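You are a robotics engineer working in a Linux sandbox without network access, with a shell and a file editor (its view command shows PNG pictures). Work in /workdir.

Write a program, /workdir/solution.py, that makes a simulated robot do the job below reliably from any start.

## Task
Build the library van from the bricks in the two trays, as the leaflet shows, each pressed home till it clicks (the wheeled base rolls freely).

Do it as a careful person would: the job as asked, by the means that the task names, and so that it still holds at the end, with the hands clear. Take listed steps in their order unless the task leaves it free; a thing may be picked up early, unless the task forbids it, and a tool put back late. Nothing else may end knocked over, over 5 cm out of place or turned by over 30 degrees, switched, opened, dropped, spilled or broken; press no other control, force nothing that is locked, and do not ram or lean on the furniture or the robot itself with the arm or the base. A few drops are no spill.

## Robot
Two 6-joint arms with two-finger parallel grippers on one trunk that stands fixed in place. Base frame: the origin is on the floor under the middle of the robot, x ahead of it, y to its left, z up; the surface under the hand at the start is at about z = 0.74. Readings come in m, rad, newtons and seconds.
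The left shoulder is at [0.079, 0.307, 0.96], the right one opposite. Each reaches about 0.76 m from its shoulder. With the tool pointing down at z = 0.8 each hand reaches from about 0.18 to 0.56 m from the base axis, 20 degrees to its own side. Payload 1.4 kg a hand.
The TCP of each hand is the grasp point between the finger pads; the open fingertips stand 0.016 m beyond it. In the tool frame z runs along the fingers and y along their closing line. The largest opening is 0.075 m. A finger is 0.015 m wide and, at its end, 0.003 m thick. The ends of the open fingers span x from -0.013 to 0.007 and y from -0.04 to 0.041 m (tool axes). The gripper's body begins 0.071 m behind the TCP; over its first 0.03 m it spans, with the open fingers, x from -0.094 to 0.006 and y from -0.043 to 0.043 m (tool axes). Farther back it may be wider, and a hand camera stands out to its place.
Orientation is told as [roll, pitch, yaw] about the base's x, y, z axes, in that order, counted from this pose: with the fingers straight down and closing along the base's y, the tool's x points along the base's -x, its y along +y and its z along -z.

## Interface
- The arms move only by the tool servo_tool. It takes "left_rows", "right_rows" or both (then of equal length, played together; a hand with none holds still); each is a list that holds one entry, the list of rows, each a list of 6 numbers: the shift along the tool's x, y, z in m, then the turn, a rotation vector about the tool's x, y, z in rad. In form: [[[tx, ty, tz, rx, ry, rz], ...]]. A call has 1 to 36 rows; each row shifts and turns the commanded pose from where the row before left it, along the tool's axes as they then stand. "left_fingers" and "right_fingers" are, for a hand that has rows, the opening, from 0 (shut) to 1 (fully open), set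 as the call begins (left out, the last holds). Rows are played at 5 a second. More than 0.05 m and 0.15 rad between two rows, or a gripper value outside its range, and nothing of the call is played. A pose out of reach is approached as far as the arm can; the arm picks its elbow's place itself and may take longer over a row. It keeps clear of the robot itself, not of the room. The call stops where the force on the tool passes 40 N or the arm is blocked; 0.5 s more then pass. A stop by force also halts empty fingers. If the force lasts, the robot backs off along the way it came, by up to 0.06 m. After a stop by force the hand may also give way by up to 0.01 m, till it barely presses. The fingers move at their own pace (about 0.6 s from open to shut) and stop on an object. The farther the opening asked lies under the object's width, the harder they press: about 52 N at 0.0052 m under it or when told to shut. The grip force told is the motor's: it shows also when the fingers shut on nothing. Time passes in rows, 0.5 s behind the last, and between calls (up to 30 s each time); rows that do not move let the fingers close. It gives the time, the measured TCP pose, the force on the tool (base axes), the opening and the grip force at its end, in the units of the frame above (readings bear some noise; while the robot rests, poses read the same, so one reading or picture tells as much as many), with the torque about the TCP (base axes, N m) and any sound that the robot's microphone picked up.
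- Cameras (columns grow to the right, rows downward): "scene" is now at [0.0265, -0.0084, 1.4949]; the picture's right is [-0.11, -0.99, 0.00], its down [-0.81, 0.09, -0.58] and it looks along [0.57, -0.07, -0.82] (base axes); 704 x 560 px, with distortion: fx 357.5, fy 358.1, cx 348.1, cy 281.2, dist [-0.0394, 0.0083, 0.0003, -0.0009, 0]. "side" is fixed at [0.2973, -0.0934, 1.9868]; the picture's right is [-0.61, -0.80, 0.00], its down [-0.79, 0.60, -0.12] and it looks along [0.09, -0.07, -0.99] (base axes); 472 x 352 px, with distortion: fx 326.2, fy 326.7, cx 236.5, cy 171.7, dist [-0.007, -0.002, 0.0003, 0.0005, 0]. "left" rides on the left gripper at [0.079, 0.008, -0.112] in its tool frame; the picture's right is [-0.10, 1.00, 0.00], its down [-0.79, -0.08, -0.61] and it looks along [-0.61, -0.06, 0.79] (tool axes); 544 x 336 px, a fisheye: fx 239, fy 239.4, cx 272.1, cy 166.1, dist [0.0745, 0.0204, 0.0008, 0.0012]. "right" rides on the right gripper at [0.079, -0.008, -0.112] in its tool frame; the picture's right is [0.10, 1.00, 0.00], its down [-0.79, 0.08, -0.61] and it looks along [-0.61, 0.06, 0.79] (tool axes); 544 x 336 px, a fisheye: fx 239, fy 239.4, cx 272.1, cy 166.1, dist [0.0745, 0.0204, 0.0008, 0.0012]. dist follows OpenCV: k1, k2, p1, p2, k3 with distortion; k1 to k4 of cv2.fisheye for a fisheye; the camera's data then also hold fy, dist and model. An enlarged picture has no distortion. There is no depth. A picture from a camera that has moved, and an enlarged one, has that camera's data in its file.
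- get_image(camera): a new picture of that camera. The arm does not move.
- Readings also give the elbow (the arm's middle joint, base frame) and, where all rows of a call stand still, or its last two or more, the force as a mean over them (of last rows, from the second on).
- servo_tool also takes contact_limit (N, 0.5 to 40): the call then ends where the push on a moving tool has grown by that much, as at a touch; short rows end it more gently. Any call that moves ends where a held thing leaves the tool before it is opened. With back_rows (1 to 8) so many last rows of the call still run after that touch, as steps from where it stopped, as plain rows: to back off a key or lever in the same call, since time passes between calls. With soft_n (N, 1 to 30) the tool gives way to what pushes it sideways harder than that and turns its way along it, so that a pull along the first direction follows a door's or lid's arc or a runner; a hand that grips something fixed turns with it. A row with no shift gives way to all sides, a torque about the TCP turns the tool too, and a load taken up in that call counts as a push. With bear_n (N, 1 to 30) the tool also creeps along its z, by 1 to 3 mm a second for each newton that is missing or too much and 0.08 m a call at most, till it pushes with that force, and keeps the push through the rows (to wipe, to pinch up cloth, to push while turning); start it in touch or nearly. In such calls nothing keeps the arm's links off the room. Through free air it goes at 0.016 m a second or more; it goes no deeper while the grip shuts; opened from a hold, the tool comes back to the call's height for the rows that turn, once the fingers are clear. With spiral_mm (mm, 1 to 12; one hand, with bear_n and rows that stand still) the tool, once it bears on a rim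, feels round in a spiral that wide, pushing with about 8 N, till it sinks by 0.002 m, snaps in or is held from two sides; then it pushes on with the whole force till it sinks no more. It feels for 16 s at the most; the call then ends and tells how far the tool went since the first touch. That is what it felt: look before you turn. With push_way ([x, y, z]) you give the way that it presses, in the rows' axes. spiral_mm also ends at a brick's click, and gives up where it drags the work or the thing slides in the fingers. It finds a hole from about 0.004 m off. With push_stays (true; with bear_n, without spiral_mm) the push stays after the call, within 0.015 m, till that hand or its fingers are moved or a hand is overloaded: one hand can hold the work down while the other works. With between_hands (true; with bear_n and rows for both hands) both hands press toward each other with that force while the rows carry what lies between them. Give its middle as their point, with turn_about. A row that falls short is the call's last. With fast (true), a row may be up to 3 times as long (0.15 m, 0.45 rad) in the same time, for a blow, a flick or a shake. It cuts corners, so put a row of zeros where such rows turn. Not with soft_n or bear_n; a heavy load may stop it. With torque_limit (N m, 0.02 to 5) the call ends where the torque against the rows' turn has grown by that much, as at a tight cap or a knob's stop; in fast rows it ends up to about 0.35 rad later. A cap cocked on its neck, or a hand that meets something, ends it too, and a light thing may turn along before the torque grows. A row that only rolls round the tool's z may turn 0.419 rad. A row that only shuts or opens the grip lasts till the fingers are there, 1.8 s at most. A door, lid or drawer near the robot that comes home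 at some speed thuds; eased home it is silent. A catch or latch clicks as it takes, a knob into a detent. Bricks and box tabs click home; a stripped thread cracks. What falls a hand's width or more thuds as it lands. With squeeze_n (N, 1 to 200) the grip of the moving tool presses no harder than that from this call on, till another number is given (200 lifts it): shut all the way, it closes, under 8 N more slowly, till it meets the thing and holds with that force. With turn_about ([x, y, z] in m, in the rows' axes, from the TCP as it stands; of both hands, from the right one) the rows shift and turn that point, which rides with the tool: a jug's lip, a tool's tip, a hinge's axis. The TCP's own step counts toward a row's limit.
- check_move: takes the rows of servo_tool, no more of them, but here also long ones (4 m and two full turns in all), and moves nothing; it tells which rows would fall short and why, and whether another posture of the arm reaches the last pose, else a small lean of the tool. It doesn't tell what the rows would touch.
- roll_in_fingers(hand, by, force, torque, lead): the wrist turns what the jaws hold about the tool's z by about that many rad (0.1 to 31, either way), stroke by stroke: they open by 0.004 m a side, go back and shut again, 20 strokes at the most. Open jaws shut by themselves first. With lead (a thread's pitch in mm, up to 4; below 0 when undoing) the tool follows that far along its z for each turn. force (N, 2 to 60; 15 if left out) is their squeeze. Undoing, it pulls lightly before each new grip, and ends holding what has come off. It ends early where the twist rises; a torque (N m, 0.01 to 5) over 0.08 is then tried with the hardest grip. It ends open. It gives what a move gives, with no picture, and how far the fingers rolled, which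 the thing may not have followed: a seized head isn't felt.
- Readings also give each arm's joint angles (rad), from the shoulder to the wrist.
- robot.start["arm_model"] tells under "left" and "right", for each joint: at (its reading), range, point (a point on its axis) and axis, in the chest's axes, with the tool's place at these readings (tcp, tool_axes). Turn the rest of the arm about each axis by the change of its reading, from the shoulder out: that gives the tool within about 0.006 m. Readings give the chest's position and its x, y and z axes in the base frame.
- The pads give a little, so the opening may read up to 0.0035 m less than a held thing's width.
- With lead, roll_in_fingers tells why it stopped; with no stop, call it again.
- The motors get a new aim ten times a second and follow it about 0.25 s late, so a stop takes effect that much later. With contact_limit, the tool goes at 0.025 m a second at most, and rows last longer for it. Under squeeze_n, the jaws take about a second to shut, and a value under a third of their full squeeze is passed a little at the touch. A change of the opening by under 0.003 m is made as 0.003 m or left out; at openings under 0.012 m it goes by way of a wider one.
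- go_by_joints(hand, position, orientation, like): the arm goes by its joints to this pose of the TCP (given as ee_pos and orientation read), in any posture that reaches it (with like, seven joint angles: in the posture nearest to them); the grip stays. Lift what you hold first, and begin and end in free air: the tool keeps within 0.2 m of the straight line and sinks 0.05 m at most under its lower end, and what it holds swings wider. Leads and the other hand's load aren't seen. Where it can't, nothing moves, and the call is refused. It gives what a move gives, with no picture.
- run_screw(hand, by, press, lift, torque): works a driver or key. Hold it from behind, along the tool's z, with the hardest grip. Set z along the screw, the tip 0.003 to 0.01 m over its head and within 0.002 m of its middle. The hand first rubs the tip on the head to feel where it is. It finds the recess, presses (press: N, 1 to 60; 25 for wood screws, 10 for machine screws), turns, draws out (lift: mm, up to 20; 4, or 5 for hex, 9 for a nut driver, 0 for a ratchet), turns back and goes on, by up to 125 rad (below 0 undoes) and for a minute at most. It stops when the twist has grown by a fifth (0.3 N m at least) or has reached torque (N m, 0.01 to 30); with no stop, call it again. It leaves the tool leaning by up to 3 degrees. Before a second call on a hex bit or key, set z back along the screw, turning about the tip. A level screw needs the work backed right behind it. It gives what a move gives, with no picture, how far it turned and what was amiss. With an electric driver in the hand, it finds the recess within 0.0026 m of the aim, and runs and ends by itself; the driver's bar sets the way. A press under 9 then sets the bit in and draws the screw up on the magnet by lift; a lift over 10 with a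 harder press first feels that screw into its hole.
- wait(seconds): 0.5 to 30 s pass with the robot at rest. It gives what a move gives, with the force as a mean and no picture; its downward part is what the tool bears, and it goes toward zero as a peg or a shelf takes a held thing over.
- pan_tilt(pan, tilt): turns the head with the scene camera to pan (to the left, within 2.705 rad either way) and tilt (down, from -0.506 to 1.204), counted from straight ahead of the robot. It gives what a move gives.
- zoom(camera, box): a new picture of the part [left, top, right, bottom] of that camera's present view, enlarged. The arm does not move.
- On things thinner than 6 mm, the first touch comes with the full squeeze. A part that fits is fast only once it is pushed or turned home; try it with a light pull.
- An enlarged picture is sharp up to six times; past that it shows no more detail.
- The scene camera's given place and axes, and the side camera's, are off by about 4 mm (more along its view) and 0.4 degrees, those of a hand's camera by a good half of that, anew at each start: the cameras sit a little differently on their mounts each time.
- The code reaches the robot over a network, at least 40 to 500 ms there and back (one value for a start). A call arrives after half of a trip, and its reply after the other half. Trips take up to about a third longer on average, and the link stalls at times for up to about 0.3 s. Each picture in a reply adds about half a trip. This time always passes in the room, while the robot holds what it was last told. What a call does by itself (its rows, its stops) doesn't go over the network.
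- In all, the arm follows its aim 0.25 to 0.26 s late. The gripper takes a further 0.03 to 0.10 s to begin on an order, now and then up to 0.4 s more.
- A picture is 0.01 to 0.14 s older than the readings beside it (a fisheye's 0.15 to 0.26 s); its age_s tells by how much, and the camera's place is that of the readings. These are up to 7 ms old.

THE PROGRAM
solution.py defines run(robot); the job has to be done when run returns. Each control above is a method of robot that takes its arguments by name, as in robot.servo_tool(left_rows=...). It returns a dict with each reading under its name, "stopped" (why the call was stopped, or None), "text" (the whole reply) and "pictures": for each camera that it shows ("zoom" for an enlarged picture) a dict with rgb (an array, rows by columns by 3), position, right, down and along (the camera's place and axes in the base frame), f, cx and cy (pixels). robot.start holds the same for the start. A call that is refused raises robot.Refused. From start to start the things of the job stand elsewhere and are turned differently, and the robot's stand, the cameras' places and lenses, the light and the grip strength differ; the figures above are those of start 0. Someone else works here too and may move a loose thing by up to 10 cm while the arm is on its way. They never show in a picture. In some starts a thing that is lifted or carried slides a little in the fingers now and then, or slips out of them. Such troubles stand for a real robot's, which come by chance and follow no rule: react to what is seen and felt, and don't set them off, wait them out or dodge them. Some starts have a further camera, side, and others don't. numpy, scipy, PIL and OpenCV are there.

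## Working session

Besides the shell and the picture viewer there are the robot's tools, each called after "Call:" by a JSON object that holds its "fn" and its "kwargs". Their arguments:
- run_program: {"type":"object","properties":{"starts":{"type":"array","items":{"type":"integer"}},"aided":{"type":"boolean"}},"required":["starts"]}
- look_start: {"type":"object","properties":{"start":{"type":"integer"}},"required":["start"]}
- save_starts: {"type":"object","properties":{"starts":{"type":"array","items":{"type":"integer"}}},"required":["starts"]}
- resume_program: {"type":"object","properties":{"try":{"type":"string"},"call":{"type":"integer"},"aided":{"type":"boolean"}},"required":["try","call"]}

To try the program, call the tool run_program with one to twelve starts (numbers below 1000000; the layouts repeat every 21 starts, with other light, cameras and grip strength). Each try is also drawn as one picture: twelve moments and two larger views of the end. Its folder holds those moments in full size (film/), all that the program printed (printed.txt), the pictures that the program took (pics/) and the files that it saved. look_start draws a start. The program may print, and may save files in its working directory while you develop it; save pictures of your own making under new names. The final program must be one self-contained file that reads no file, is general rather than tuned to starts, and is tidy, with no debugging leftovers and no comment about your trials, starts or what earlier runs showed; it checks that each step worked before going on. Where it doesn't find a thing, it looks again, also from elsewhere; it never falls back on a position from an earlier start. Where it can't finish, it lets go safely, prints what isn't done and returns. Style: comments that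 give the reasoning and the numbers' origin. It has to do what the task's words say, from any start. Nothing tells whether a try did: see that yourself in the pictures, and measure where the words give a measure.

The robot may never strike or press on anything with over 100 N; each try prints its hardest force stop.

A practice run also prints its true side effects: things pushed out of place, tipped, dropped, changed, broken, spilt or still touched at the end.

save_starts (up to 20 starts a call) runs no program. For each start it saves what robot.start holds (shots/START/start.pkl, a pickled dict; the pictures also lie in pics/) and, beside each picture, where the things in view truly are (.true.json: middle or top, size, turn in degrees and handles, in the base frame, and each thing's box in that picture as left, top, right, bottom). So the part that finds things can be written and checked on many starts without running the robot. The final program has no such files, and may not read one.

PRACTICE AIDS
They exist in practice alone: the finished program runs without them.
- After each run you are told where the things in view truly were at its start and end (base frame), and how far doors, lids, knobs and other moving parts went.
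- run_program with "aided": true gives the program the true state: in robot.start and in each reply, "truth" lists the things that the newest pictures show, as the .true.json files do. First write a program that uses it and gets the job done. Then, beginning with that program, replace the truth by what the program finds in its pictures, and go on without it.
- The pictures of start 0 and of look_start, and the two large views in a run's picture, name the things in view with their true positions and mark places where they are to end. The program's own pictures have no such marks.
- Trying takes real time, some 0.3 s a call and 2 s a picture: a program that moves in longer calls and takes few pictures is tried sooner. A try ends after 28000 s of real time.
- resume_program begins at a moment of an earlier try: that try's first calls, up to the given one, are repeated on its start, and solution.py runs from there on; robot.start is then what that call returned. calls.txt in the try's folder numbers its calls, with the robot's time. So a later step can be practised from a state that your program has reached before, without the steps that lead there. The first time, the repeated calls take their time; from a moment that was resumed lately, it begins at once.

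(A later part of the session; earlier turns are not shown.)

```bash
cd /workdir && cat src/30_vision.py
```

```text
# ---------------------------------------------------------------------------
# Fitting a model to a picture
# ---------------------------------------------------------------------------

class Picture:
    """An enlarged (so undistorted) picture, with the camera's pose in the base frame."""

    def __init__(self, data, camera=None):
        self.rgb = np.asarray(data["rgb"])
        self.f, self.centre = data["f"], np.array([data["cx"], data["cy"]])
        self.size = np.array(self.rgb.shape[1::-1])
        self.camera = camera_pose(data) if camera is None else camera
        self.smooth = cv2.GaussianBlur(self.rgb.astype(np.float32), (0, 0), 1.0)
        self.slopes = [cv2.Sobel(self.smooth, cv2.CV_32F, 1 - axis, axis, scale=1 / 8) for axis in (0, 1)]
        # What counts as a faint edge: well above the grain, and less where it is dark.
        grain = np.median(np.abs(self.slopes[0][::3, ::3]))
        light = cv2.blur(self.smooth.mean(2), (7, 7))
        self.faint = (1.0 + 4 * grain) * (0.35 + light / 220)
        self.fields = {}

    @property
    def eye(self):
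        return self.camera[:3, 3]

    def cut_out(self, cut):
        """The part [rows, columns] as a picture of its own."""
        other = copy.copy(self)
        other.rgb, other.smooth, other.faint = self.rgb[cut], self.smooth[cut], self.faint[cut]
        other.slopes, other.fields = [slope[cut] for slope in self.slopes], {}
        other.centre = self.centre - (cut[1].start, cut[0].start)
        other.size = np.array(other.rgb.shape[1::-1])
        return other

    def project(self, points):
        """Pixels and depths of base-frame points."""
        local = apply(inverse(self.camera), points)
        depth = np.maximum(local[..., 2:], 1e-3)
        return self.f * local[..., :2] / depth + self.centre, depth[..., 0]

    def on_level(self, pixels, height):
        """Where the rays of these pixels meet a level plane."""
        pixels = np.asarray(pixels, float)
        rays = np.concatenate([(pixels - self.centre) / self.f, np.ones_like(pixels[..., :1])], -1)
        rays = rays @ self.camera[:3, :3].T
        return self.eye + rays * (height - self.eye[2]) / rays[..., 2:]

    def holds(self, pixels, margin=2):
        return ((pixels > margin) & (pixels < self.size - 1 - margin)).all(-1)

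    def scale_at(self, point):
        """Pixels per metre there."""
        return self.f / self.project(point)[1]

    def sample(self, image, pixels):
        pixels = np.asarray(pixels, np.float32)
        grid = pixels.reshape(len(pixels), -1, 2)
        found = cv2.remap(image, grid, None, cv2.INTER_LINEAR, borderMode=cv2.BORDER_REPLICATE)
        return found.reshape(pixels.shape[:-1] + image.shape[2:])

    def edges_across(self, pixels, normals, reach):
        """Offsets and weights (0 to 1) of all edges that cross each short search line."""
        steps = np.arange(-reach - 1, reach + 2)
        spots = pixels[:, None] + steps[:, None] * normals[:, None]
        gx, gy = (self.sample(slope, spots) for slope in self.slopes)
        nx, ny = normals[:, 0, None, None], normals[:, 1, None, None]
        across = np.sqrt(((gx * nx + gy * ny) ** 2).mean(2))
        along = np.sqrt(((gx * ny - gy * nx) ** 2).mean(2))
        before, here, after = across[:, :-2], across[:, 1:-1], across[:, 2:]
        peak = (here > before) & (here >= after)
        offsets = steps[1:-1] + np.where(peak, 0.5 * (before - after) / (before - 2 * here + after - 1e-9), 0)
        faint = self.sample(self.faint, spots[:, 1:-1])
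        clear = np.maximum(here - 1.5 * along[:, 1:-1], 0) ** 2
        return offsets, peak * clear / (here ** 2 + faint ** 2)

    def direction_field(self, shrink):
        """Edge direction (doubled angle) times certainty, at a coarser scale."""
        if shrink not in self.fields:
            small = cv2.resize(self.smooth, None, fx=1 / shrink, fy=1 / shrink, interpolation=cv2.INTER_AREA)
            faint = cv2.resize(self.faint, small.shape[1::-1], interpolation=cv2.INTER_AREA)
            gx, gy = (cv2.Sobel(small, cv2.CV_32F, 1 - axis, axis, scale=1 / 8) for axis in (0, 1))
            xx, yy, xy = (gx * gx).mean(2), (gy * gy).mean(2), (gx * gy).mean(2)
            norm = xx + yy + (faint * (1 + 0.5 * shrink)) ** 2
            self.fields[shrink] = np.dstack([(xx - yy) / norm, 2 * xy / norm])
        return self.fields[shrink]


def camera_pose(data):
    return axes_pose([data[axis] for axis in ("right", "down", "along")], data["position"])


def visible_edges(picture, shape, frame, screens=None):
    """The model's edge points that neither it nor the screens (base frame) hide."""
    edges = shape.seen_from(apply(inverse(frame), picture.eye))
    if screens is not None:
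        edges = edges[~screens.hide(apply(frame, edges[:, :3]), picture.eye, grow=0.7 * MM)]
    return edges


def trace(picture, edges, frame):
    """Pixels of edge points and the edges' normals in the picture."""
    pixels = picture.project(apply(frame, edges[:, :3]))[0]
    tangents = picture.project(apply(frame, edges[:, :3] + 1e-4 * edges[:, 3:]))[0] - pixels
    tangents /= np.linalg.norm(tangents, axis=1)[:, None] + 1e-12
    return pixels, tangents[:, ::-1] * (1, -1)


def search(picture, shape, guesses, reach, screens=None, cell=0.9 * MM):
    """Slide each guess over the picture; give (score, pose) of its best match, best first.

    A match scores the agreement of the edges' directions, which averages to
    nothing over clutter. The pose is moved in its own x-y plane.
    """
    scale = picture.scale_at(apply(guesses[0], shape.middle))
    shrink = max(1, round(scale * cell))
    span = int(reach * scale / shrink) + 1
    field = cv2.copyMakeBorder(picture.direction_field(shrink), *[2 * span] * 4, cv2.BORDER_CONSTANT)
    windows = np.lib.stride_tricks.sliding_window_view(field, (2 * span + 1, 2 * span + 1), (0, 1))
    matches = []
    for guess in guesses:
        edges = visible_edges(picture, shape, guess, screens)
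        edges = edges[np.linspace(0, len(edges) - 1, min(len(edges), 400)).astype(int)]
        pixels, normals = trace(picture, edges, guess)
        cells = np.rint((pixels + 0.5) / shrink - 0.5).astype(int) + span
        inside = ((cells >= 0) & (cells < windows.shape[1::-1])).all(1)
        if inside.sum() < 12:
            continue
        nx, ny = normals[inside].T
        wanted = np.stack([nx * nx - ny * ny, 2 * nx * ny], 1).astype(np.float32)
        scores = np.tensordot(wanted, windows[cells[inside, 1], cells[inside, 0]], 2) / len(edges)
        row, column = np.unravel_index(scores.argmax(), scores.shape)
        middle = apply(guess, shape.middle)
        pixel = picture.project(middle)[0] + (np.array([column, row]) - span) * shrink
        ray = picture.camera[:3, :3] @ np.r_[(pixel - picture.centre) / picture.f, 1]
        spot = picture.eye + ray * ((middle - picture.eye) @ guess[:3, 2]) / (ray @ guess[:3, 2])
        matches.append((float(scores.max()), pose(position=spot - middle) @ guess))
    return sorted(matches, key=lambda match: -match[0])


class Fit:
    """A fitted pose, the share of the model's edges found there, and the pose's covariance."""

    def __init__(self, frame, score=0.0, count=0, covariance=np.eye(6)):
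        self.frame, self.score, self.count, self.covariance = frame, score, count, covariance


def refine(picture, shape, guess, spread, reach=2 * MM, screens=None, prior=None):
    """Pull the model's edges onto the picture's.

    spread: how far the pose may be from the prior (default: the guess), as three
    shifts and three turns in the model's axes. Every edge near a model point
    pulls on it, inside a window that narrows step by step.
    """
    frame, prior = guess, guess if prior is None else prior
    stiffness = np.diag(1 / np.asarray(spread, float) ** 2)
    widest = max(2.0, reach * picture.scale_at(apply(guess, shape.middle)))
    for stage, window in enumerate((widest, max(2.0, widest / 2), 2.0)):
        if stage != 1:
            edges = visible_edges(picture, shape, frame, screens)
        pixels, normals = trace(picture, edges, frame)
        inside = picture.holds(pixels)
        if inside.sum() < 12:
            return Fit(guess)
        points, pixels, normals = edges[inside, :3], pixels[inside], normals[inside]
        offsets, weights = picture.edges_across(pixels, normals, int(window) + 2)
        # How each point moves along its normal when the pose changes.
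        local = inverse(picture.camera) @ frame
        x, y, z = apply(local, points).T
        nx, ny = normals.T
        pull = np.stack([nx, ny, -(nx * x + ny * y) / z], 1) * (picture.f / z)[:, None] @ local[:3, :3]
        rates = np.hstack([pull, np.cross(points, pull)])
        away, change = twist_of(inverse(prior) @ frame), np.zeros(6)
        for width in np.geomspace(window / 2, max(0.8, window / 5), 7):
            near = weights * np.exp(-0.5 * ((offsets - (rates @ change)[:, None]) / width) ** 2)
            total = near.sum(1)
            targets = (near * offsets).sum(1) / (total + 1e-9)
            # Neighbouring points err alike, so each counts as thrice as vague as the window.
            trust = total / (total + 0.3) / (3 * width) ** 2
            normal = rates.T @ (rates * trust[:, None]) + stiffness
            change = np.linalg.solve(normal, rates.T @ (trust * targets) - stiffness @ away)
        frame = frame @ pose_of(change)
    return Fit(frame, float(near.max(1).mean()), len(points), np.linalg.inv(normal))
```

```bash
cd /workdir && cat src/35_survey.py src/40_arm.py
```

```text
# ---------------------------------------------------------------------------
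# Finding the things on the table with the scene camera
# ---------------------------------------------------------------------------

TABLE = 0.74                        # height of the table, as the task gives it
TRAY_FLOOR, TRAY_RIM_TOP, TRAY_RIM = 6 * MM, 13 * MM, 6 * MM
AREA = ((0.20, -0.68), (0.78, 0.68))    # all that the two arms can reach of the table

# Hue (degrees) of each plastic with the table as grey, and the least saturation:
# the warm ones have to stand out from the wood of the trays' rims.
HUES = {"red": (2, 0.65), "orange": (24, 0.7), "yellow": (41, 0.7), "green": (139, 0.45),
        "teal": (176, 0.35), "blue": (219, 0.5), "purple": (268, 0.4)}


def lens_pixels(data, local):
    """Where points, in the camera's axes, fall in its plain (distorted) picture."""
    local = np.asarray(local, float)
    off_axis = np.hypot(local[..., 0], local[..., 1]) + 1e-9
    if data["model"] == "fisheye":
        radius, terms = np.arctan2(off_axis, local[..., 2]), data["dist"]
    else:
        radius, terms = off_axis / local[..., 2], data["dist"][:2]
    radius = radius * (1 + sum(k * radius ** (2 * i + 2) for i, k in enumerate(terms)))
    return local[..., :2] * (radius / off_axis)[..., None] * (data["f"], data["fy"]) + (data["cx"], data["cy"])


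def stitch(tiles):
    """Enlarged pictures of one camera at rest as one picture, blended where they overlap."""
    f = float(np.median([tile["f"] for tile in tiles]))
    corners = np.array([(-tile["cx"] / tile["f"], -tile["cy"] / tile["f"]) for tile in tiles]) * f
    extents = np.array([np.array(tile["rgb"].shape[1::-1]) * f / tile["f"] for tile in tiles])
    origin = corners.min(0)
    size = tuple(int(n) for n in (corners + extents).max(0) - origin)
    total, weight = np.zeros(size[::-1] + (3,), np.float32), np.zeros(size[::-1], np.float32)
    for tile, corner in zip(tiles, corners):
        place = np.c_[np.eye(2) * f / tile["f"], corner - origin]
        inward = [np.minimum(np.arange(n), np.arange(n)[::-1]) for n in tile["rgb"].shape[:2]]
        share = cv2.warpAffine(np.minimum.outer(*inward).astype(np.float32), place, size)
        total += share[..., None] * cv2.warpAffine(tile["rgb"].astype(np.float32), place, size,
                                                   flags=cv2.INTER_CUBIC, borderMode=cv2.BORDER_REPLICATE)
        weight += share
    rgb = (total / (weight[..., None] + 1e-6)).clip(0, 255).astype(np.uint8)
    return dict(tiles[0], rgb=rgb, f=f, cx=-origin[0], cy=-origin[1])


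def disc(diameter):
    return cv2.getStructuringElement(cv2.MORPH_ELLIPSE, (int(diameter) | 1,) * 2)


def morph(mask, operation, diameter):
    return cv2.morphologyEx(mask.astype(np.uint8), operation, disc(diameter)) > 0


def table_grey(colours):
    """The table's colour among colours from the table and the trays: their less red half."""
    colours = colours.reshape(-1, 3)
    redness = colours[:, 0] / (colours.sum(1) + 1)
    return np.median(colours[redness <= np.median(redness)], 0)


def hue_saturation_value(image, grey):
    return cv2.split(cv2.cvtColor((image / grey).astype(np.float32), cv2.COLOR_RGB2HSV))


def hue_gap(hue, other):
    return np.abs((hue - other + 180) % 360 - 180)


def colour_masks(image, grey):
    hue, saturation, value = hue_saturation_value(image, grey)
    nearest = np.argmin([hue_gap(hue, h) for h, _ in HUES.values()], 0)
    masks = {name: (nearest == i) & (hue_gap(hue, h) < 25) & (saturation > least) & (value > 0.2)
             for i, (name, (h, least)) in enumerate(HUES.items())}
    masks["black"] = (value < 0.33) & ~np.any(list(masks.values()), 0)
    return masks


class Furniture:
    """The table's front edge, the trays and the leaflet, from a plain scene picture."""

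    STEP = 2 * MM

    def __init__(self, data):
        xs, ys = np.arange(0.14, 0.92, self.STEP), np.arange(-0.7, 0.7, self.STEP)
        self.origin = np.array([xs[0], ys[0]])
        x, y = np.meshgrid(xs, ys, indexing="ij")

        def from_above(height):
            local = apply(inverse(camera_pose(data)), np.dstack([x, y, np.full_like(x, height)]))
            return cv2.remap(cv2.GaussianBlur(data["rgb"].astype(np.float32), (0, 0), 0.7),
                             lens_pixels(data, local).astype(np.float32), None, cv2.INTER_LINEAR)

        view = from_above(TABLE)
        grey = table_grey(view[(x > 0.32) & (x < 0.66) & (np.abs(y) < 0.45)])
        hue, saturation, value = hue_saturation_value(view, grey)
        # The floor and the table's edge band are wood: walk from the robot until the wood ends.
        wood = (saturation > 0.25) | (value < 0.5)
        self.front = float(xs[np.argmax(wood[:, np.abs(ys) < 0.3].mean(1) < 0.35)])

        # The leaflet is the one wide thing behind the parts that is brighter than the table.
        paper = morph((value > 1.08 * np.median(value[(x > 0.6) & (np.abs(y) < 0.4) & (x < 0.7)]))
                      & (x > 0.6) & (np.abs(y) < 0.42) & (saturation < 0.25) & (hue_gap(hue, 350) > 25),
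                      cv2.MORPH_CLOSE, 5)
        self.leaflet = self.near_edge(paper)

        hue, saturation, value = hue_saturation_value(from_above(TABLE + TRAY_RIM_TOP), grey)
        tray = ((hue_gap(hue, 350) < 25) & (saturation > 0.08) | (hue_gap(hue, 30) < 20) & (saturation > 0.25))
        tray = morph(tray & (x > self.front + 0.02) & (x < 0.8), cv2.MORPH_CLOSE, 3)
        self.trays = [self.rectangle_in(tray & (side * y > -0.05)) for side in (1, -1)]
        self.trays = [tray for tray in self.trays if tray is not None]

    def largest(self, mask, narrowest):
        """Outline points (base frame) of the largest patch, without holes and narrow outgrowths."""
        filled = np.zeros(mask.shape, np.uint8)
        cv2.drawContours(filled, cv2.findContours(mask.astype(np.uint8), cv2.RETR_EXTERNAL,
                                                  cv2.CHAIN_APPROX_NONE)[0], -1, 1, -1)
        outlines = cv2.findContours(morph(filled, cv2.MORPH_OPEN, narrowest / self.STEP).astype(np.uint8),
                                    cv2.RETR_EXTERNAL, cv2.CHAIN_APPROX_NONE)[0]
        if not outlines:
            return None
        return max(outlines, key=cv2.contourArea)[:, 0, ::-1] * self.STEP + self.origin

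    def near_edge(self, mask):
        """The two ends of the leaflet's foot."""
        outline = self.largest(mask, 0.05)
        if outline is None:
            return None
        ys = np.linspace(outline[:, 1].min() + 0.06, outline[:, 1].max() - 0.06, 15)
        xs = np.array([outline[np.abs(outline[:, 1] - y) < 2 * self.STEP, 0].min() for y in ys])
        slope = np.median((xs[7:] - xs[:-7]) / (ys[7:] - ys[:-7]))
        ends = np.array([outline[:, 1].min(), outline[:, 1].max()])
        return np.c_[np.median(xs - slope * ys) + slope * ends, ends]

    def rectangle_in(self, mask):
        """Pose and half sizes of a tray. Medians of its sides ignore bricks that touch it."""
        outline = self.largest(mask, 0.06)
        if outline is None:
            return None
        middle = (outline.min(0) + outline.max(0)) / 2

        def sides(yaw):
            local = (outline - middle) @ turn((0, 0, yaw))[:2, :2]
            axis = np.abs(local / np.abs(local).max(0)).argmax(1)
            groups = [local[(axis == a) & (sign * local[:, a] > 0), a] for a in (0, 1) for sign in (-1, 1)]
            places = np.array([np.median(group) for group in groups])
            return sum(np.minimum(np.abs(g - p), 4 * MM).sum() for g, p in zip(groups, places)), places

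        yaw = min(np.arange(-45, 45, 0.5) * DEG, key=lambda yaw: sides(yaw)[0])
        places = sides(yaw)[1].reshape(2, 2)
        return flat(*middle, TABLE, yaw) @ shift(*places.mean(1)), np.ptp(places, axis=1) / 2 + self.STEP / 2

    def solids(self):
        hulls = []
        for frame, (x, y) in self.trays:
            boxes = [((-x, -y), (x, y), TRAY_FLOOR - MM)]
            boxes += [(low, high, TRAY_RIM_TOP) for low, high in (
                ((-x, -y), (TRAY_RIM - x, y)), ((x - TRAY_RIM, -y), (x, y)),
                ((-x, -y), (x, TRAY_RIM - y)), ((-x, y - TRAY_RIM), (x, y)))]
            hulls += [apply(frame, box_corners((*low, -0.02), (*high, top))) for low, high, top in boxes[1:]]
        if self.leaflet is not None:
            hulls.append([(x + back, y, TABLE + z) for x, y in self.leaflet
                          for back, z in ((0, -0.02), (0.05, 0.3), (0.15, 0.3), (0.15, -0.02))])
        return Solids(hulls)

    def level(self, point):
        """Height of what lies under this point: the table or a tray's floor."""
        inside = any((np.abs(apply(inverse(frame), np.r_[point[:2], TABLE])[:2]) < half).all()
                     for frame, half in self.trays)
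        return TABLE + inside * TRAY_FLOOR


def silhouette(picture, shape, frame, grow=0):
    """Mask of the picture that the shape covers."""
    mask = np.zeros(picture.rgb.shape[:2], np.uint8)
    for hull in shape.solids.hulls:
        outline = cv2.convexHull(np.rint(picture.project(apply(frame, hull))[0]).astype(np.int32))
        cv2.fillConvexPoly(mask, outline, 1)
        if grow:
            cv2.polylines(mask, [outline], True, 1, 2 * grow)
    return mask > 0


class Part:
    """A loose thing as last seen: its own frame, and the frame of the face it lies on."""

    def __init__(self, kind, colour, frame, score=0.0, evidence=0.0):
        self.kind, self.colour, self.frame = kind, colour, frame
        self.score, self.evidence = score, evidence
        self.shape = SHAPES[kind]
        self.seen_as = None

    def __str__(self):
        return f"{self.colour} {self.kind}"

    @property
    def middle(self):
        return apply(self.frame, self.shape.middle)


# Yaws that differ to the eye: sloped bricks have a front, the round one has no yaw.
def distinct_yaws(kind):
    if kind == "round 1x1":
        return [0.0]
    small = max(SHAPES[kind].high - SHAPES[kind].low) < 0.05
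    return np.arange(0, 360 if kind.startswith("slope") else 180, 9 if small else 4 if kind == "base" else 6) * DEG


ON_A_LEVEL = (0.01, 0.01, 0.0005, 0.005, 0.005, 0.2)


def best_match(picture, mask, colour, kinds, pixel, reach, furniture):
    """The kind and pose that explain most edges around a pixel of a colour's mask."""
    found = []
    for kind in kinds:
        shape = SHAPES[kind]
        level = furniture.level(picture.on_level(pixel, TABLE + TRAY_FLOOR + shape.middle[2]))
        x, y, _ = picture.on_level(pixel, level + shape.middle[2])
        guesses = [flat(x, y, level, yaw) for yaw in distinct_yaws(kind)]
        for _, guess in search(picture, shape, guesses, reach, cell=1.3 * MM)[:3]:
            fit = refine(picture, shape, guess, ON_A_LEVEL, 2.5 * MM)
            if fit.count:
                filled = mask[silhouette(picture, shape, fit.frame)].mean()
                # Edges found count for a model and edges missed against it, so a
                # small part does not win by fitting a piece of a large one.
                evidence = fit.count * (fit.score * min(1.0, filled / 0.8) - 0.2)
                found.append(Part(kind, colour, fit.frame, fit.score, evidence))
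    return max(found, key=lambda part: part.evidence, default=None)


def find_parts(picture, furniture, wanted):
    """All that looks like one of the wanted (colour, kind) pairs, the clearest first."""
    columns, rows = np.meshgrid(*(np.arange(n, dtype=np.float32) for n in picture.size))
    x, y, _ = cv2.split(picture.on_level(np.dstack([columns, rows]), TABLE + 0.02))
    area = (x > furniture.front - 0.01) & (x < AREA[1][0]) & (np.abs(y) < AREA[1][1])
    grey = table_grey(picture.smooth[area & (x > 0.32) & (x < 0.66) & (np.abs(y) < 0.45)][::50])
    masks = colour_masks(picture.smooth, grey)
    # White parts hardly differ from the table in colour, but they are full of edges.
    hue, saturation, value = hue_saturation_value(picture.smooth, grey)
    coloured = np.any(list(masks.values()), 0) | (saturation > 0.28)
    steep = np.sqrt((picture.slopes[0] ** 2 + picture.slopes[1] ** 2).mean(2)) > 1.3 * picture.faint
    edgy = morph(steep & ~morph(coloured, cv2.MORPH_DILATE, 9), cv2.MORPH_CLOSE, 19)
    masks["white"] = morph(edgy, cv2.MORPH_OPEN, 9)
    masks["black"] = morph(morph(masks["black"], cv2.MORPH_CLOSE, 9), cv2.MORPH_OPEN, 15)

    parts = []
    for colour in {colour for colour, _ in wanted}:
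        kinds = sorted({kind for c, kind in wanted if c == colour})
        matching = masks[colour] if colour != "white" else ~coloured & (value > 0.6)
        count, labels, boxes, _ = cv2.connectedComponentsWithStats(
            morph(masks[colour] & area, cv2.MORPH_OPEN, 3).astype(np.uint8))
        for label in range(1, count):
            left, top, width, height, _ = boxes[label]
            # Work on a cut-out: the whole picture would be slow.
            corner = np.maximum((left - 90, top - 90), 0)
            cut = np.s_[corner[1]:top + height + 90, corner[0]:left + width + 90]
            rest = labels[cut] == label
            scale = picture.scale_at(picture.on_level((left, top), TABLE))
            least = (2500 if colour == "black" else 110) * (MM * scale) ** 2
            if rest.sum() < least or max(width, height) > 0.26 * scale:
                continue
            detail = picture.cut_out(cut)
            while rest.sum() >= least:
                spots = np.argwhere(rest)[:, ::-1]
                reach = max(8 * MM, np.ptp(spots, axis=0).max() / 2 / scale - 12 * MM)
                part = best_match(detail, matching[cut], colour, kinds,
                                  (spots.min(0) + spots.max(0)) / 2, min(reach, 0.07), furniture)
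                if part is None or part.evidence < 5:
                    break
                covered = silhouette(detail, part.shape, part.frame, grow=4)
                if (rest & covered).sum() < least / 2:
                    break
                parts.append(part)
                rest = morph(rest & ~covered, cv2.MORPH_OPEN, 7)
    return sorted(parts, key=lambda part: -part.evidence)


# ---------------------------------------------------------------------------
# Arms
# ---------------------------------------------------------------------------

FINGERS_DOWN = np.diag([-1.0, 1.0, -1.0])
JOINTS = [0, 1, 3, 4, 5, 6]         # the third of the seven readings is no joint

# A joint stands still until its command is this far off (rad): its friction
# over its stiffness, found by moving each joint slowly to and fro. About 2 mrad
# of travel carry it from the middle of that band to the edge.
DEAD_BAND = np.array([8.0, 26.0, 14.0, 9.0, 13.5, 12.5]) * 1e-3
PRE_SLIDING = 2.5e-3
SAG = np.array([0, 3.0, 4.0, 3.0, 0, 0]) * 1e-3     # rest position beyond the band's middle
# Half the play between each motor and its link, as the hand camera shows it.
BACKLASH = np.array([3.7, 1.5, 0.3, 0.8, 2.0, 1.5]) * 1e-3
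# Joint stiffness (N m per rad), from how far the command has to lead for a given force.
STIFFNESS = np.array([80.0, 80.0, 80.0, 10.0, 10.0, 10.0])
STILL = [0.0] * 6


class Linkage:
    """Forward and inverse kinematics from the robot's arm model."""

    def __init__(self, start, hand):
        model = start["arm_model"][hand]
        chest = np.array(start["chest position"]).round(2)
        self.at = np.array(model["at"])[JOINTS]
        self.limits = np.array(model["range"])[JOINTS]
        self.points = np.array(model["point"])[JOINTS] + chest
        self.axes = np.array(model["axis"])[JOINTS]
        self.axes /= np.linalg.norm(self.axes, axis=1)[:, None]
        self.tool = axes_pose(model["tool_axes"], np.array(model["tcp"]) + chest)
        # The last two axes cross in the wrist point, which lies in the plane of
        # the three parallel joints.
        self.wrist = self.points[4] + self.axes[4] * (self.axes[4] @ (self.points[5] - self.points[4]))
        self.wrist_in_tool = apply(inverse(self.tool), self.wrist)
        self.outward = np.cross(self.axes[1], (0, 0, 1))
        self.upper = self.in_plane(self.points[2] - self.points[1])
        self.fore = self.in_plane(self.points[3] - self.points[2])
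        self.straight = self.at[2] - np.angle(self.fore / self.upper)

    def in_plane(self, vector):
        """A vector of the arm's plane as a complex number whose angle grows with the joints'."""
        return complex(vector[2], vector @ self.outward)

    def chain(self, joints):
        """The tool's pose, and each joint's axis and a point on it."""
        frame, axes, points = np.eye(4), [], []
        for axis, point, angle in zip(self.axes, self.points, joints - self.at):
            axes.append(frame[:3, :3] @ axis)
            points.append(apply(frame, point))
            rotation = turn(axis * angle)
            frame = frame @ pose(rotation, point - rotation @ point)
        return frame @ self.tool, np.array(axes), np.array(points)

    def forward(self, joints):
        return self.chain(joints)[0]

    def jacobian(self, joints, point=None):
        """Speed of a point on the tool (rows 0-2) and its turn (rows 3-5) per joint."""
        tool, axes, points = self.chain(joints)
        point = tool[:3, 3] if point is None else point
        return np.vstack([np.cross(axes, point - points).T, axes.T])

    def solve(self, tool):
        """Joint angles (elbow up) for a pose, unlimited; None if it is too far."""
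        origin, pitch_axis = self.points[0], self.axes[1]
        wrist = apply(tool, self.wrist_in_tool) - origin
        swing = wrap(math.atan2(wrist[1], wrist[0]) - math.atan2(self.outward[1], self.outward[0]))
        back = turn((0, 0, -swing))
        change = back @ tool[:3, :3] @ self.tool[:3, :3].T
        roll_axis = change @ self.axes[5]
        sense = np.sign(np.cross(self.axes[4], self.axes[5]) @ pitch_axis)
        side = sense * (math.asin(np.clip(roll_axis @ pitch_axis, -1, 1))
                        - math.asin(self.axes[5] @ pitch_axis))
        sideways = turn(self.axes[4] * side)
        pitch = np.angle(self.in_plane(roll_axis) / self.in_plane(sideways @ self.axes[5]))
        pitched = turn(pitch_axis * pitch)
        rest = cv2.Rodrigues((pitched @ sideways).T @ change)[0].ravel() @ self.axes[5]
        span = self.in_plane(back @ wrist + origin + pitched @ (self.points[3] - self.wrist)
                             - self.points[1])
        upper, fore = abs(self.upper), abs(self.fore)
        cosine = (abs(span) ** 2 - upper ** 2 - fore ** 2) / (2 * upper * fore)
        if abs(cosine) > 1:
            return None
        bend = math.acos(cosine)
        shoulder = np.angle(span / (upper + fore * np.exp(1j * bend)) / self.upper)
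        elbow = self.straight + bend - self.at[2]
        joints = self.at + (swing * self.axes[0][2], shoulder, elbow, pitch - shoulder - elbow, side, rest)
        joints[[3, 5]] = wrap(joints[[3, 5]])
        return joints

    def slack(self, joints):
        """Distance (rad) from the nearest end of a joint's range or from the straight elbow."""
        if joints is None:
            return -1.0
        return min((joints - self.limits[:, 0]).min(), (self.limits[:, 1] - joints).min(),
                   (joints[2] - self.straight) / 2)


class Arm:
    """One arm, driven joint by joint with the joints' friction and play allowed for."""

    def __init__(self, robot, hand):
        self.robot, self.name = robot, hand
        self.link = Linkage(robot.start, hand)
        self.motors = np.array(robot.start[hand + "_joint angles"])[JOINTS]
        self.play = np.zeros(6)             # motor minus link
        self.aim = self.motors - SAG        # the commanded joint angles
        self.fingers = FULL_OPENING
        self.read(robot.start)

    @property
    def joints(self):
        return self.motors - self.play

    def read(self, reply):
        motors = np.array(reply[self.name + "_joint angles"])[JOINTS]
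        self.play = np.clip(self.play + motors - self.motors, -BACKLASH, BACKLASH)
        self.reply, self.motors = reply, motors
        self.force = np.array(reply[self.name + "_contact_force"])
        self.opening = reply[self.name + "_grip_width"]

    def rows_to(self, aims):
        """Rows that lead the command through these joint angles."""
        rows, last = [], self.link.forward(self.aim)
        for aim in aims:
            tool = self.link.forward(aim)
            step = twist_of(inverse(last) @ tool)
            parts = math.ceil(max(np.linalg.norm(step[:3]) / 0.045, np.linalg.norm(step[3:]) / 0.135, 1e-6))
            for part in range(1, parts + 1):
                tool = self.link.forward(self.aim + (aim - self.aim) * part / parts)
                rows.append([float(x) for x in twist_of(inverse(last) @ tool)])
                last = tool
            self.aim = np.array(aim)
        return rows

    def aims_for(self, path):
        """Commands that lead each joint by its play and dead band in the way it is going."""
        joints, play, aims = self.joints, self.play, []
        lead = self.aim + SAG - self.motors
        # A joint that has stuck keeps the extra lead it has, so that repeated
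        # small corrections add up until it moves.
        most = np.clip(lead, DEAD_BAND, 1.5 * DEAD_BAND)
        least = np.clip(lead, -1.5 * DEAD_BAND, -DEAD_BAND)
        for point in path:
            moved = np.abs(point - self.joints) > 4 * PRE_SLIDING
            most, least = np.where(moved, DEAD_BAND, most), np.where(moved, -DEAD_BAND, least)
            lead = np.clip(lead + (point - joints) * DEAD_BAND / PRE_SLIDING, least, most)
            play = np.clip(play + (point - joints) * BACKLASH / PRE_SLIDING * 2, -BACKLASH, BACKLASH)
            joints = point
            aims.append(point + play + lead - SAG)
        return aims

    def send(self, rows, fingers=None, **options):
        if fingers is not None:
            self.fingers = float(np.clip(fingers, 0, FULL_OPENING))
            options[self.name + "_fingers"] = self.fingers / FULL_OPENING
        self.sounds = ""
        for first in range(0, len(rows), 36):
            self.read(self.robot.servo_tool(**{self.name + "_rows": [rows[first:first + 36]]}, **options))
            if self.reply["stopped"]:
                break
        return not self.reply["stopped"]

    def follow(self, path, **options):
        """Go through these joint angles; False if the arm was stopped."""
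        return self.send(self.rows_to(self.aims_for(path)) + [STILL], **options)
```

```bash
cd /workdir && cat src/45_hand.py src/50_plan.py src/60_work.py
```

```text
class Hand(Arm):
    """An arm with its camera, which teaches it where it truly is.

    The errors are: offset and gain of each joint's reading, a shift and a turn of
    the whole arm, and a shift and a turn of the tool against the last joint.
    """

    ERROR_SPREAD = np.r_[[0.04] * 6, 0.01, 0.02, 0.02, 0.02, 0.01, 0.005,
                         0.015, 0.008, 0.008, 0.01, 0.02, 0.01, [0.001] * 3, [0.004] * 3]
    USUAL = np.array([0, 0.8, 1.3, 1.0, 1.57, 0])       # where the gains have no effect
    UNEXPLAINED = np.r_[[0.8 * MM] * 3, [0.3 * DEG] * 3]    # what this model leaves over in a look

    def __init__(self, robot, hand):
        super().__init__(robot, hand)
        self.lens = robot.start["pictures"][hand]
        self.mount = inverse(self.link.forward(self.joints)) @ camera_pose(self.lens)
        self.sightings = []
        self.set_errors(np.zeros(24))
        self.held = self.hold = None        # the part in the fingers and its pose in the tool's axes

    def set_errors(self, errors):
        self.errors = errors
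        self.offsets, self.gains = errors[:6], errors[6:12]
        self.footing = shift(*self.link.points[0]) @ pose_of(errors[12:18]) @ shift(*-self.link.points[0])
        self.flange = pose_of(errors[18:])

    def true_joints(self, joints):
        return joints + self.offsets + self.gains * (joints - self.USUAL)

    def tool_at(self, joints):
        return self.footing @ self.link.forward(self.true_joints(joints)) @ self.flange

    @property
    def tool(self):
        return self.tool_at(self.joints)

    def joints_for(self, tool, slack=0.03):
        """Joint readings that put the tool there; None if that leaves less slack (rad)."""
        true = self.link.solve(inverse(self.footing) @ tool @ inverse(self.flange))
        if true is None:
            return None
        joints = (true - self.offsets + self.gains * self.USUAL) / (1 + self.gains)
        return joints if self.link.slack(joints) >= slack else None

    def learn(self, seen, expected, vagueness, key):
        """Take in that a thing standing level near `expected` was seen at `seen`.

        vagueness: how far its x, y and yaw may be from the expected ones.
        Sightings with the same key are of one thing that has not moved.
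        """
        self.sightings.append((self.joints, inverse(self.tool) @ seen, expected, vagueness, key))
        things = {}
        for *_, vagueness, key in self.sightings:
            things.setdefault(key, (24 + 3 * len(things), vagueness))
        spread = np.concatenate([self.ERROR_SPREAD] + [vagueness for _, vagueness in things.values()])
        values = np.r_[self.errors, np.zeros(3 * len(things))]
        for step in range(3):
            normal, pull = np.diag(spread ** -2.0), -values / spread ** 2
            for joints, in_tool, expected, _, key in self.sightings:
                first = things[key][0]
                tool, axes, points = self.link.chain(self.true_joints(joints))
                tool = self.footing @ tool @ self.flange
                found, (x, y, yaw) = tool @ in_tool, values[first:first + 3]
                truth = shift(x, y) @ expected @ spin(z=yaw)
                miss = np.r_[found[:3, 3] - truth[:3, 3], turn_vector(found[:3, :3] @ truth[:3, :3].T)]
                rates = np.zeros((6, len(values)))
                rates[:, :6] = np.vstack([np.cross(axes, found[:3, 3] - apply(self.footing, points)).T, axes.T])
                rates[:, 6:12] = rates[:, :6] * (joints - self.USUAL)
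                for column, frame in ((12, shift(*self.link.points[0])), (18, tool)):
                    rates[:3, column:column + 3] = rates[3:, column + 3:column + 6] = frame[:3, :3]
                    rates[:3, column + 3:column + 6] = np.cross(frame[:3, :3].T, found[:3, 3] - frame[:3, 3]).T
                rates[[0, 1, 5], [first, first + 1, first + 2]] = -1
                weights = self.UNEXPLAINED ** -2.0
                if step:    # a sighting that fits badly counts for less
                    weights = weights / (1 + (miss ** 2 @ weights) / 25)
                normal += rates.T @ (rates * weights[:, None])
                pull -= rates.T @ (weights * miss)
            values = values + np.linalg.solve(normal, pull)
            self.set_errors(values[:24])
        return self.tool @ self.sightings[-1][1]

    def look(self, points, margin=0.0):
        """An enlarged picture that shows these points with a margin (m) around them."""
        camera = self.tool @ self.mount
        local = apply(inverse(camera), points)
        pixels = lens_pixels(self.lens, local)
        size = np.array(self.lens["rgb"].shape[1::-1])
        # 46 pixels make the sixfold enlargement, past which there is no more detail.
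        half = np.ptp(pixels, axis=0).max() / 2 + margin * self.lens["f"] / np.linalg.norm(local.mean(0))
        half = np.clip(half, 46, 120)
        middle = np.clip((pixels.min(0) + pixels.max(0)) / 2, half, size - half)
        box = [int(x) for x in np.r_[middle - half, middle + half]]
        return Picture(self.robot.zoom(camera=self.name, box=box)["pictures"]["zoom"], camera)

    def finger_screens(self):
        return make_fingers(self.opening).solids.moved(self.tool)

    def find_own_fingers(self):
        """Correct the camera's place on its mount by where it sees the open fingers."""
        fingers = make_fingers(self.opening)
        picture = self.look(apply(self.tool, fingers.edges[:, :3]), 5 * MM)
        guess = search(picture, fingers, [self.tool], 5 * MM)[0][1]
        fit = refine(picture, fingers, guess, [3 * MM] * 3 + [0.003] * 3, 2 * MM, prior=self.tool)
        if fit.score > 0.35:
            self.mount = inverse(fit.frame) @ picture.camera
        return fit

    def line_to(self, tool, step=0.01):
        """Joint angles along the straight way there; None if any is out of reach."""
        start = self.tool
        way, rotation = tool[:3, 3] - start[:3, 3], turn_vector(tool[:3, :3] @ start[:3, :3].T)
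        count = int(max(np.linalg.norm(way) / step, np.linalg.norm(rotation) / 0.08)) + 2
        path = [self.joints_for(pose(turn(rotation * t) @ start[:3, :3], start[:3, 3] + way * t), 0.005)
                for t in eased(count)]
        return None if any(joints is None for joints in path) else path

    def glide(self, tool, step=0.01, **options):
        path = self.line_to(tool, step)
        return path is not None and self.follow(path, **options)


def eased(count):
    """Shares of a way that starts and ends slowly."""
    return (1 - np.cos(np.linspace(0, math.pi, count + 1)[1:])) / 2


def joint_path(start, *stations):
    path = []
    for goal in stations:
        path += [start + (goal - start) * t for t in eased(int(np.abs(goal - start).max() / 0.1) + 2)]
        start = goal
    return path


# ---------------------------------------------------------------------------
# Grips and free ways
# ---------------------------------------------------------------------------

def face_points(corners, spacing):
    """Points all over a four-cornered face."""
    a, b, c, d = corners
    across = int(max(np.linalg.norm(b - a), np.linalg.norm(c - d)) / spacing) + 2
    along = int(max(np.linalg.norm(d - a), np.linalg.norm(c - b)) / spacing) + 2
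    return np.linspace(np.linspace(a, b, across), np.linspace(d, c, across), along).reshape(-1, 3)


def box_points(corners, spacing):
    faces = ((0, 1, 3, 2), (4, 5, 7, 6), (0, 1, 5, 4), (2, 3, 7, 6), (0, 2, 6, 4), (1, 3, 7, 5))
    return np.vstack([face_points(corners[list(face)], spacing) for face in faces])


def finger_points():
    sections = finger_sections(0, 1)
    return np.unique(np.vstack([face_points((a[i - 1], a[i], b[i], b[i - 1]), spacing * MM)
                                for a, b, spacing in zip(sections, sections[1:], (3.5, 5, 10, 14))
                                for i in range(4)]).round(5), axis=0)


FINGER_POINTS = finger_points()
HOUSING_POINTS = np.vstack([box_points(box, 0.016) for box in HOUSING])


def gripper_points(opening):
    finger = FINGER_POINTS + (0, opening / 2, 0)
    return np.vstack([finger, finger * (1, -1, 1), HOUSING_POINTS])


def bounds(shape, grow=0.0):
    return box_corners(shape.low - grow, shape.high + grow)


class Obstacles:
    """What the gripper must not touch, apart from the level it stands over."""

    def __init__(self, solids):
        self.solids = solids
        self.lows = np.array([hull.min(0) for hull in solids.hulls]).reshape(-1, 3)
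        self.highs = np.array([hull.max(0) for hull in solids.hulls]).reshape(-1, 3)

    def distance(self, points, far=0.03):
        """Each point's distance from the nearest obstacle, up to `far`."""
        nearest = np.full(len(points), far)
        for index in np.flatnonzero(((self.lows < points.max(0) + far) & (self.highs > points.min(0) - far)).all(1)):
            planes = self.solids.planes[index]
            nearest = np.minimum(nearest, (planes[:, :3] @ points.T + planes[:, 3:]).max(0))
        return nearest

    def room(self, tool, opening, level=TABLE):
        """The gripper's clearance. Its far end counts as nearer: a slight tilt moves that most."""
        local = gripper_points(opening)
        points = apply(tool, local)
        allowance = np.clip(-local[:, 2], 0, 0.08) * 0.05
        above = np.where(local[:, 2] < 0, points[:, 2] - level, np.inf)
        return float((np.minimum(self.distance(points), above) - allowance).min())


def pointing(yaw, tilt=0.0, lean=0.0):
    """The tool's axes. At yaw 0 it closes along y and has its camera toward -x;
    tilt swings the fingers toward +x, lean toward +y."""
    return turn((0, 0, yaw)) @ turn((lean, 0, 0)) @ turn((0, -tilt, 0)) @ FINGERS_DOWN


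class Grip:
    """A way to hold a part: the tool's pose in the part's frame, and the width between the pads."""

    def __init__(self, tool, width, cost):
        self.tool, self.width, self.cost = tool, width, cost


def grips_for(kind, tilts=(0,), leans=(0,), skews=(0,), offsets=(0,)):
    """Grips on two opposite upright faces, the cheapest first (angles in degrees, offsets in mm)."""
    shape = SHAPES[kind]
    body = np.vstack(shape.bodies.hulls[:1] if kind == "base" else shape.bodies.hulls)
    size, sloped, grips = np.ptp(body, axis=0), kind.startswith("slope"), []
    for quarter in range(0, 360, 15 if kind == "round 1x1" else 90):
        length, width = size[:2] if quarter % 180 == 0 else size[1::-1]
        by_toe = sloped and quarter % 180 > 0
        top = DIM["toe"] * MM if by_toe else body[:, 2].max()
        face = turn((0, 0, quarter * DEG))
        for tilt, lean, skew, offset in itertools.product(tilts, leans, skews, offsets):
            cost = abs(tilt) / 30 + abs(lean) / 8 + abs(skew) / 10 + abs(offset) / 15 + by_toe
            tilt, lean, skew, offset = tilt * DEG, lean * DEG, skew * DEG, offset * MM
            span = width / math.cos(skew) + min(length, 0.025) * abs(math.tan(skew))
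            span = span * math.cos(lean) + min(size[2], 0.015) * abs(math.sin(lean))
            if span > 0.0665 or abs(offset) > length / 2 - 6 * MM:
                continue
            # The tips go 13 mm down the faces, which keeps them 2 mm over the studs that a
            # brick is set among, or on a plate to 1 mm over whatever it lies on.
            lowest = 1 * MM + FINGER_FRONT * abs(math.sin(tilt)) + (span / 2 + 8 * MM) * abs(math.sin(lean))
            depth = (20 if kind.startswith("window") else 13) * MM * (0.6 + 0.4 * math.cos(tilt))
            rise = width / 2 * abs(math.tan(lean))      # of the upper finger over the middle
            height = max(lowest, top - depth - rise)
            if top - height - rise * math.cos(lean) < (5 if lean else 1) * MM:
                continue
            # The pad's middle lies behind the tip, and a little away from the camera.
            under = min(top - height, depth)
            tip = (offset + under * (0.5 * math.tan(tilt) - 0.08),
                   (top - height - min(size[2], under) / 2) * math.tan(lean), height)
            tip = face @ tip - (4 * MM * (sloped and not by_toe), 0, 0)
            axes = pointing(quarter * DEG + skew, tilt, lean)
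            grips.append(Grip(pose(axes, tip) @ shift(z=-FINGERTIP), span, cost))
    return sorted(grips, key=lambda grip: grip.cost)


# ---------------------------------------------------------------------------
# Handling the parts
# ---------------------------------------------------------------------------

PARKED = np.array([-0.5, -0.1, 1.62, 1.3, 1.57, 0])     # the right arm; clear of the head's view
SAFE_HEIGHT = TABLE + 0.17      # of the TCP: a held window passes over the finished van


class Trouble(Exception):
    """A step did not work out."""


class Bench:
    """The table with what is on it, and the two hands that work there."""

    def __init__(self, robot):
        self.robot = robot
        self.hands = [Hand(robot, name) for name in ("left", "right")]
        self.furniture, self.parts = None, []

    def obstacles(self, *ignored):
        solids = self.furniture.solids()
        for part in self.parts:
            if not any(part is other for other in ignored):
                solids += (part.shape.solids if part.kind == "base" else Solids([bounds(part.shape)])).moved(part.frame)
        return Obstacles(solids)

    def raised(self, hand, joints):
        """Joint angles that hold the tool as these do, but high up and, if need be, nearer."""
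        tool = hand.tool_at(joints)
        inward = (hand.link.points[0] - tool[:3, 3]) * (1, 1, 0)
        for share in np.arange(0, 0.5, 0.04):
            lifted = hand.joints_for(shift(*inward * share) @ shift(z=max(0, SAFE_HEIGHT - tool[2, 3])) @ tool)
            if lifted is not None:
                return lifted
        return joints + (0, -0.3, 0, 0, 0, 0)

    def way_room(self, hand, path, obstacles):
        room = np.inf
        for joints in path:
            tool = hand.tool_at(joints)
            room = min(room, obstacles.room(tool, hand.opening if hand.held else FULL_OPENING))
            if hand.held:
                points = apply(tool @ hand.hold, box_points(bounds(hand.held.shape), 0.008))
                room = min(room, obstacles.distance(points).min(), points[:, 2].min() - TABLE)
        return room

    def travel(self, hand, goal, **options):
        """Go to these joint angles by the shortest of a few ways that keeps clear."""
        start, obstacles = hand.joints, self.obstacles(hand.held)
        up, over = self.raised(hand, start), self.raised(hand, goal)
        ready = np.r_[(start[0] + goal[0]) / 2, PARKED[1:5], (start[5] + goal[5]) / 2]
        enough = min(0.02, 0.8 * self.way_room(hand, [start, goal], obstacles))
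        ways = []
        for stations in ([], [over], [up], [up, over], [up, ready, over]):
            path = joint_path(start, *stations, goal)
            fine = np.linspace(np.array([start] + path[:-1]), np.array(path), 3)[1:].reshape(-1, 6)
            ways.append((self.way_room(hand, fine, obstacles), path))
            if ways[-1][0] >= enough:
                break
        if not hand.follow(max(ways, key=lambda way: way[0])[1], **options):
            raise Trouble(f"the {hand.name} arm was stopped on its way")

    def park(self, hand):
        goal = PARKED * (1 if hand.name == "right" else 1, 1, 1, 1, 1, 1)
        if np.abs(hand.joints - goal).max() > 0.05:
            if self.furniture is None:
                hand.follow(joint_path(hand.joints, goal))
            else:
                self.travel(hand, goal)

    def screens(self, hand, target):
        """All that may hide the target from the hand's camera."""
        solids = hand.finger_screens()
        for part in self.parts:
            if part is not target and part is not hand.held and np.linalg.norm(part.middle - target.middle) < 0.13:
                solids += part.shape.bodies.moved(part.frame)
        if hand.held and hand.held is not target:
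            solids += hand.held.shape.solids.moved(hand.tool @ hand.hold)
        return solids

    def locate(self, hand, part, reach):
        """Find a standing part near its last place in a close-up, and note where it is."""
        rough = len(hand.sightings) < 2     # the hand's errors are still unknown
        reach = max(reach, 0.025 * rough)
        picture = hand.look(apply(part.frame, part.shape.corners), reach)
        screens = self.screens(hand, part)
        guesses = [shift(z=dz) @ part.frame @ spin(z=yaw * DEG)
                   for yaw in ((-8, -4, 0, 4, 8) if reach > 8 * MM else (0,))
                   for dz in ((-0.01, 0, 0.01) if rough else (0,))]
        spread = [0.01] * 3 + [0.1] * 3 if rough else [0.005] * 3 + [0.02, 0.02, 0.1]
        fits = [refine(picture, part.shape, guess, spread, 3 * MM, screens)
                for _, guess in search(picture, part.shape, guesses, reach, screens)[:4]]
        if not fits:
            return False
        fit = max(fits, key=lambda fit: fit.score)
        fit = refine(picture, part.shape, fit.frame, spread, 1.2 * MM, screens)
        note("locate", hand=hand.name, part=str(part), score=fit.score, miss=inverse(part.frame) @ fit.frame,
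             picture=picture, shapes=[(part.shape, fit.frame)], screens=screens)
        if fit.score < 0.25:
            return False
        level = flat(*part.frame[:2, 3], self.furniture.level(fit.frame[:3, 3]), yaw_of(part.frame))
        if part.seen_as is None:
            part.seen_as = (level, (5 * MM, 5 * MM, 1.0), object())
        part.frame = hand.learn(fit.frame, *part.seen_as)
        return True

    def opening_for(self, part, grip, obstacles):
        """The opening that leaves the fingers most room on both sides, and that room."""
        tool, level = part.frame @ grip.tool, part.frame[2, 3]
        best = (-1, 0)
        for gap in (7 * MM, 4.5 * MM, 2.5 * MM):
            opening = min(FULL_OPENING, grip.width + 2 * gap)
            room = min(obstacles.room(tool @ shift(z=-back), opening, level) for back in (0, 0.02, 0.045))
            best = max(best, (min(room, (opening - grip.width) / 2), opening))
            if room > gap:
                break
        return best[::-1]

    def pick(self, hand, part, grip):
        obstacles = self.obstacles(part)
        opening, _ = self.opening_for(part, grip, obstacles)
        self.travel(hand, hand.joints_for(part.frame @ grip.tool @ shift(z=-0.055), 0), fingers=FULL_OPENING)
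        if not self.locate(hand, part, 0.015):
            raise Trouble(f"the {part} is not where it was")
        for _ in range(3):
            above = part.frame @ grip.tool @ shift(z=-0.028)
            hand.glide(above, fingers=opening)
            if not self.locate(hand, part, 5 * MM):
                raise Trouble(f"the {part} is not where it was")
            miss = twist_of(inverse(part.frame @ grip.tool @ shift(z=-0.028)) @ hand.tool)
            note("above", miss=pose_of(miss))
            if np.abs(miss[:2]).max() < 2.5 * MM:
                break
        hand.glide(part.frame @ grip.tool, step=0.006)
        note("at grip", miss=inverse(part.frame @ grip.tool) @ hand.tool, force=hand.force)
        hand.send([STILL] * 4, fingers=0)
        note("shut", miss=inverse(part.frame @ grip.tool) @ hand.tool, force=hand.force, opening=hand.opening)
        hand.held, hand.hold = part, inverse(hand.tool) @ part.frame
        part.seen_as = None
        if not hand.glide(shift(z=0.03) @ hand.tool):
            hand.glide(hand.tool @ shift(z=-0.045))
        self.check_hold(hand)

    def check_hold(self, hand, picture=None):
        part = hand.held
        guess = hand.tool @ hand.hold
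        picture = picture or hand.look(apply(guess, part.shape.corners), 6 * MM)
        screens = hand.finger_screens()
        spread = [0.004] * 3 + [0.08] * 3
        guesses = [guess, search(picture, part.shape, [guess], 5 * MM, screens)[0][1]]
        fit = max((refine(picture, part.shape, g, spread, 3 * MM, screens) for g in guesses), key=lambda f: f.score)
        fit = refine(picture, part.shape, fit.frame, spread, 1.2 * MM, screens)
        note("hold", score=fit.score, miss=inverse(guess) @ fit.frame, picture=picture, opening=hand.opening,
             shapes=[(part.shape, fit.frame)], screens=screens)
        hand.hold = inverse(hand.tool) @ fit.frame

    def put_down(self, hand, frame):
        part, tool = hand.held, frame @ inverse(hand.hold)
        self.travel(hand, hand.joints_for(shift(z=0.03) @ tool, 0))
        self.check_hold(hand)
        tool = frame @ inverse(hand.hold)
        hand.glide(shift(z=-1 * MM) @ tool, step=0.006)
        note("down", miss=inverse(tool) @ hand.tool, force=hand.force)
        part.frame = hand.tool @ hand.hold
        part.frame = flat(*part.frame[:2, 3], frame[2, 3], yaw_of(part.frame))
        hand.held = None
        hand.send([STILL] * 2, fingers=hand.opening + 0.016)
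        hand.glide(hand.tool @ shift(z=-0.045))
        self.locate(hand, part, 8 * MM)
```

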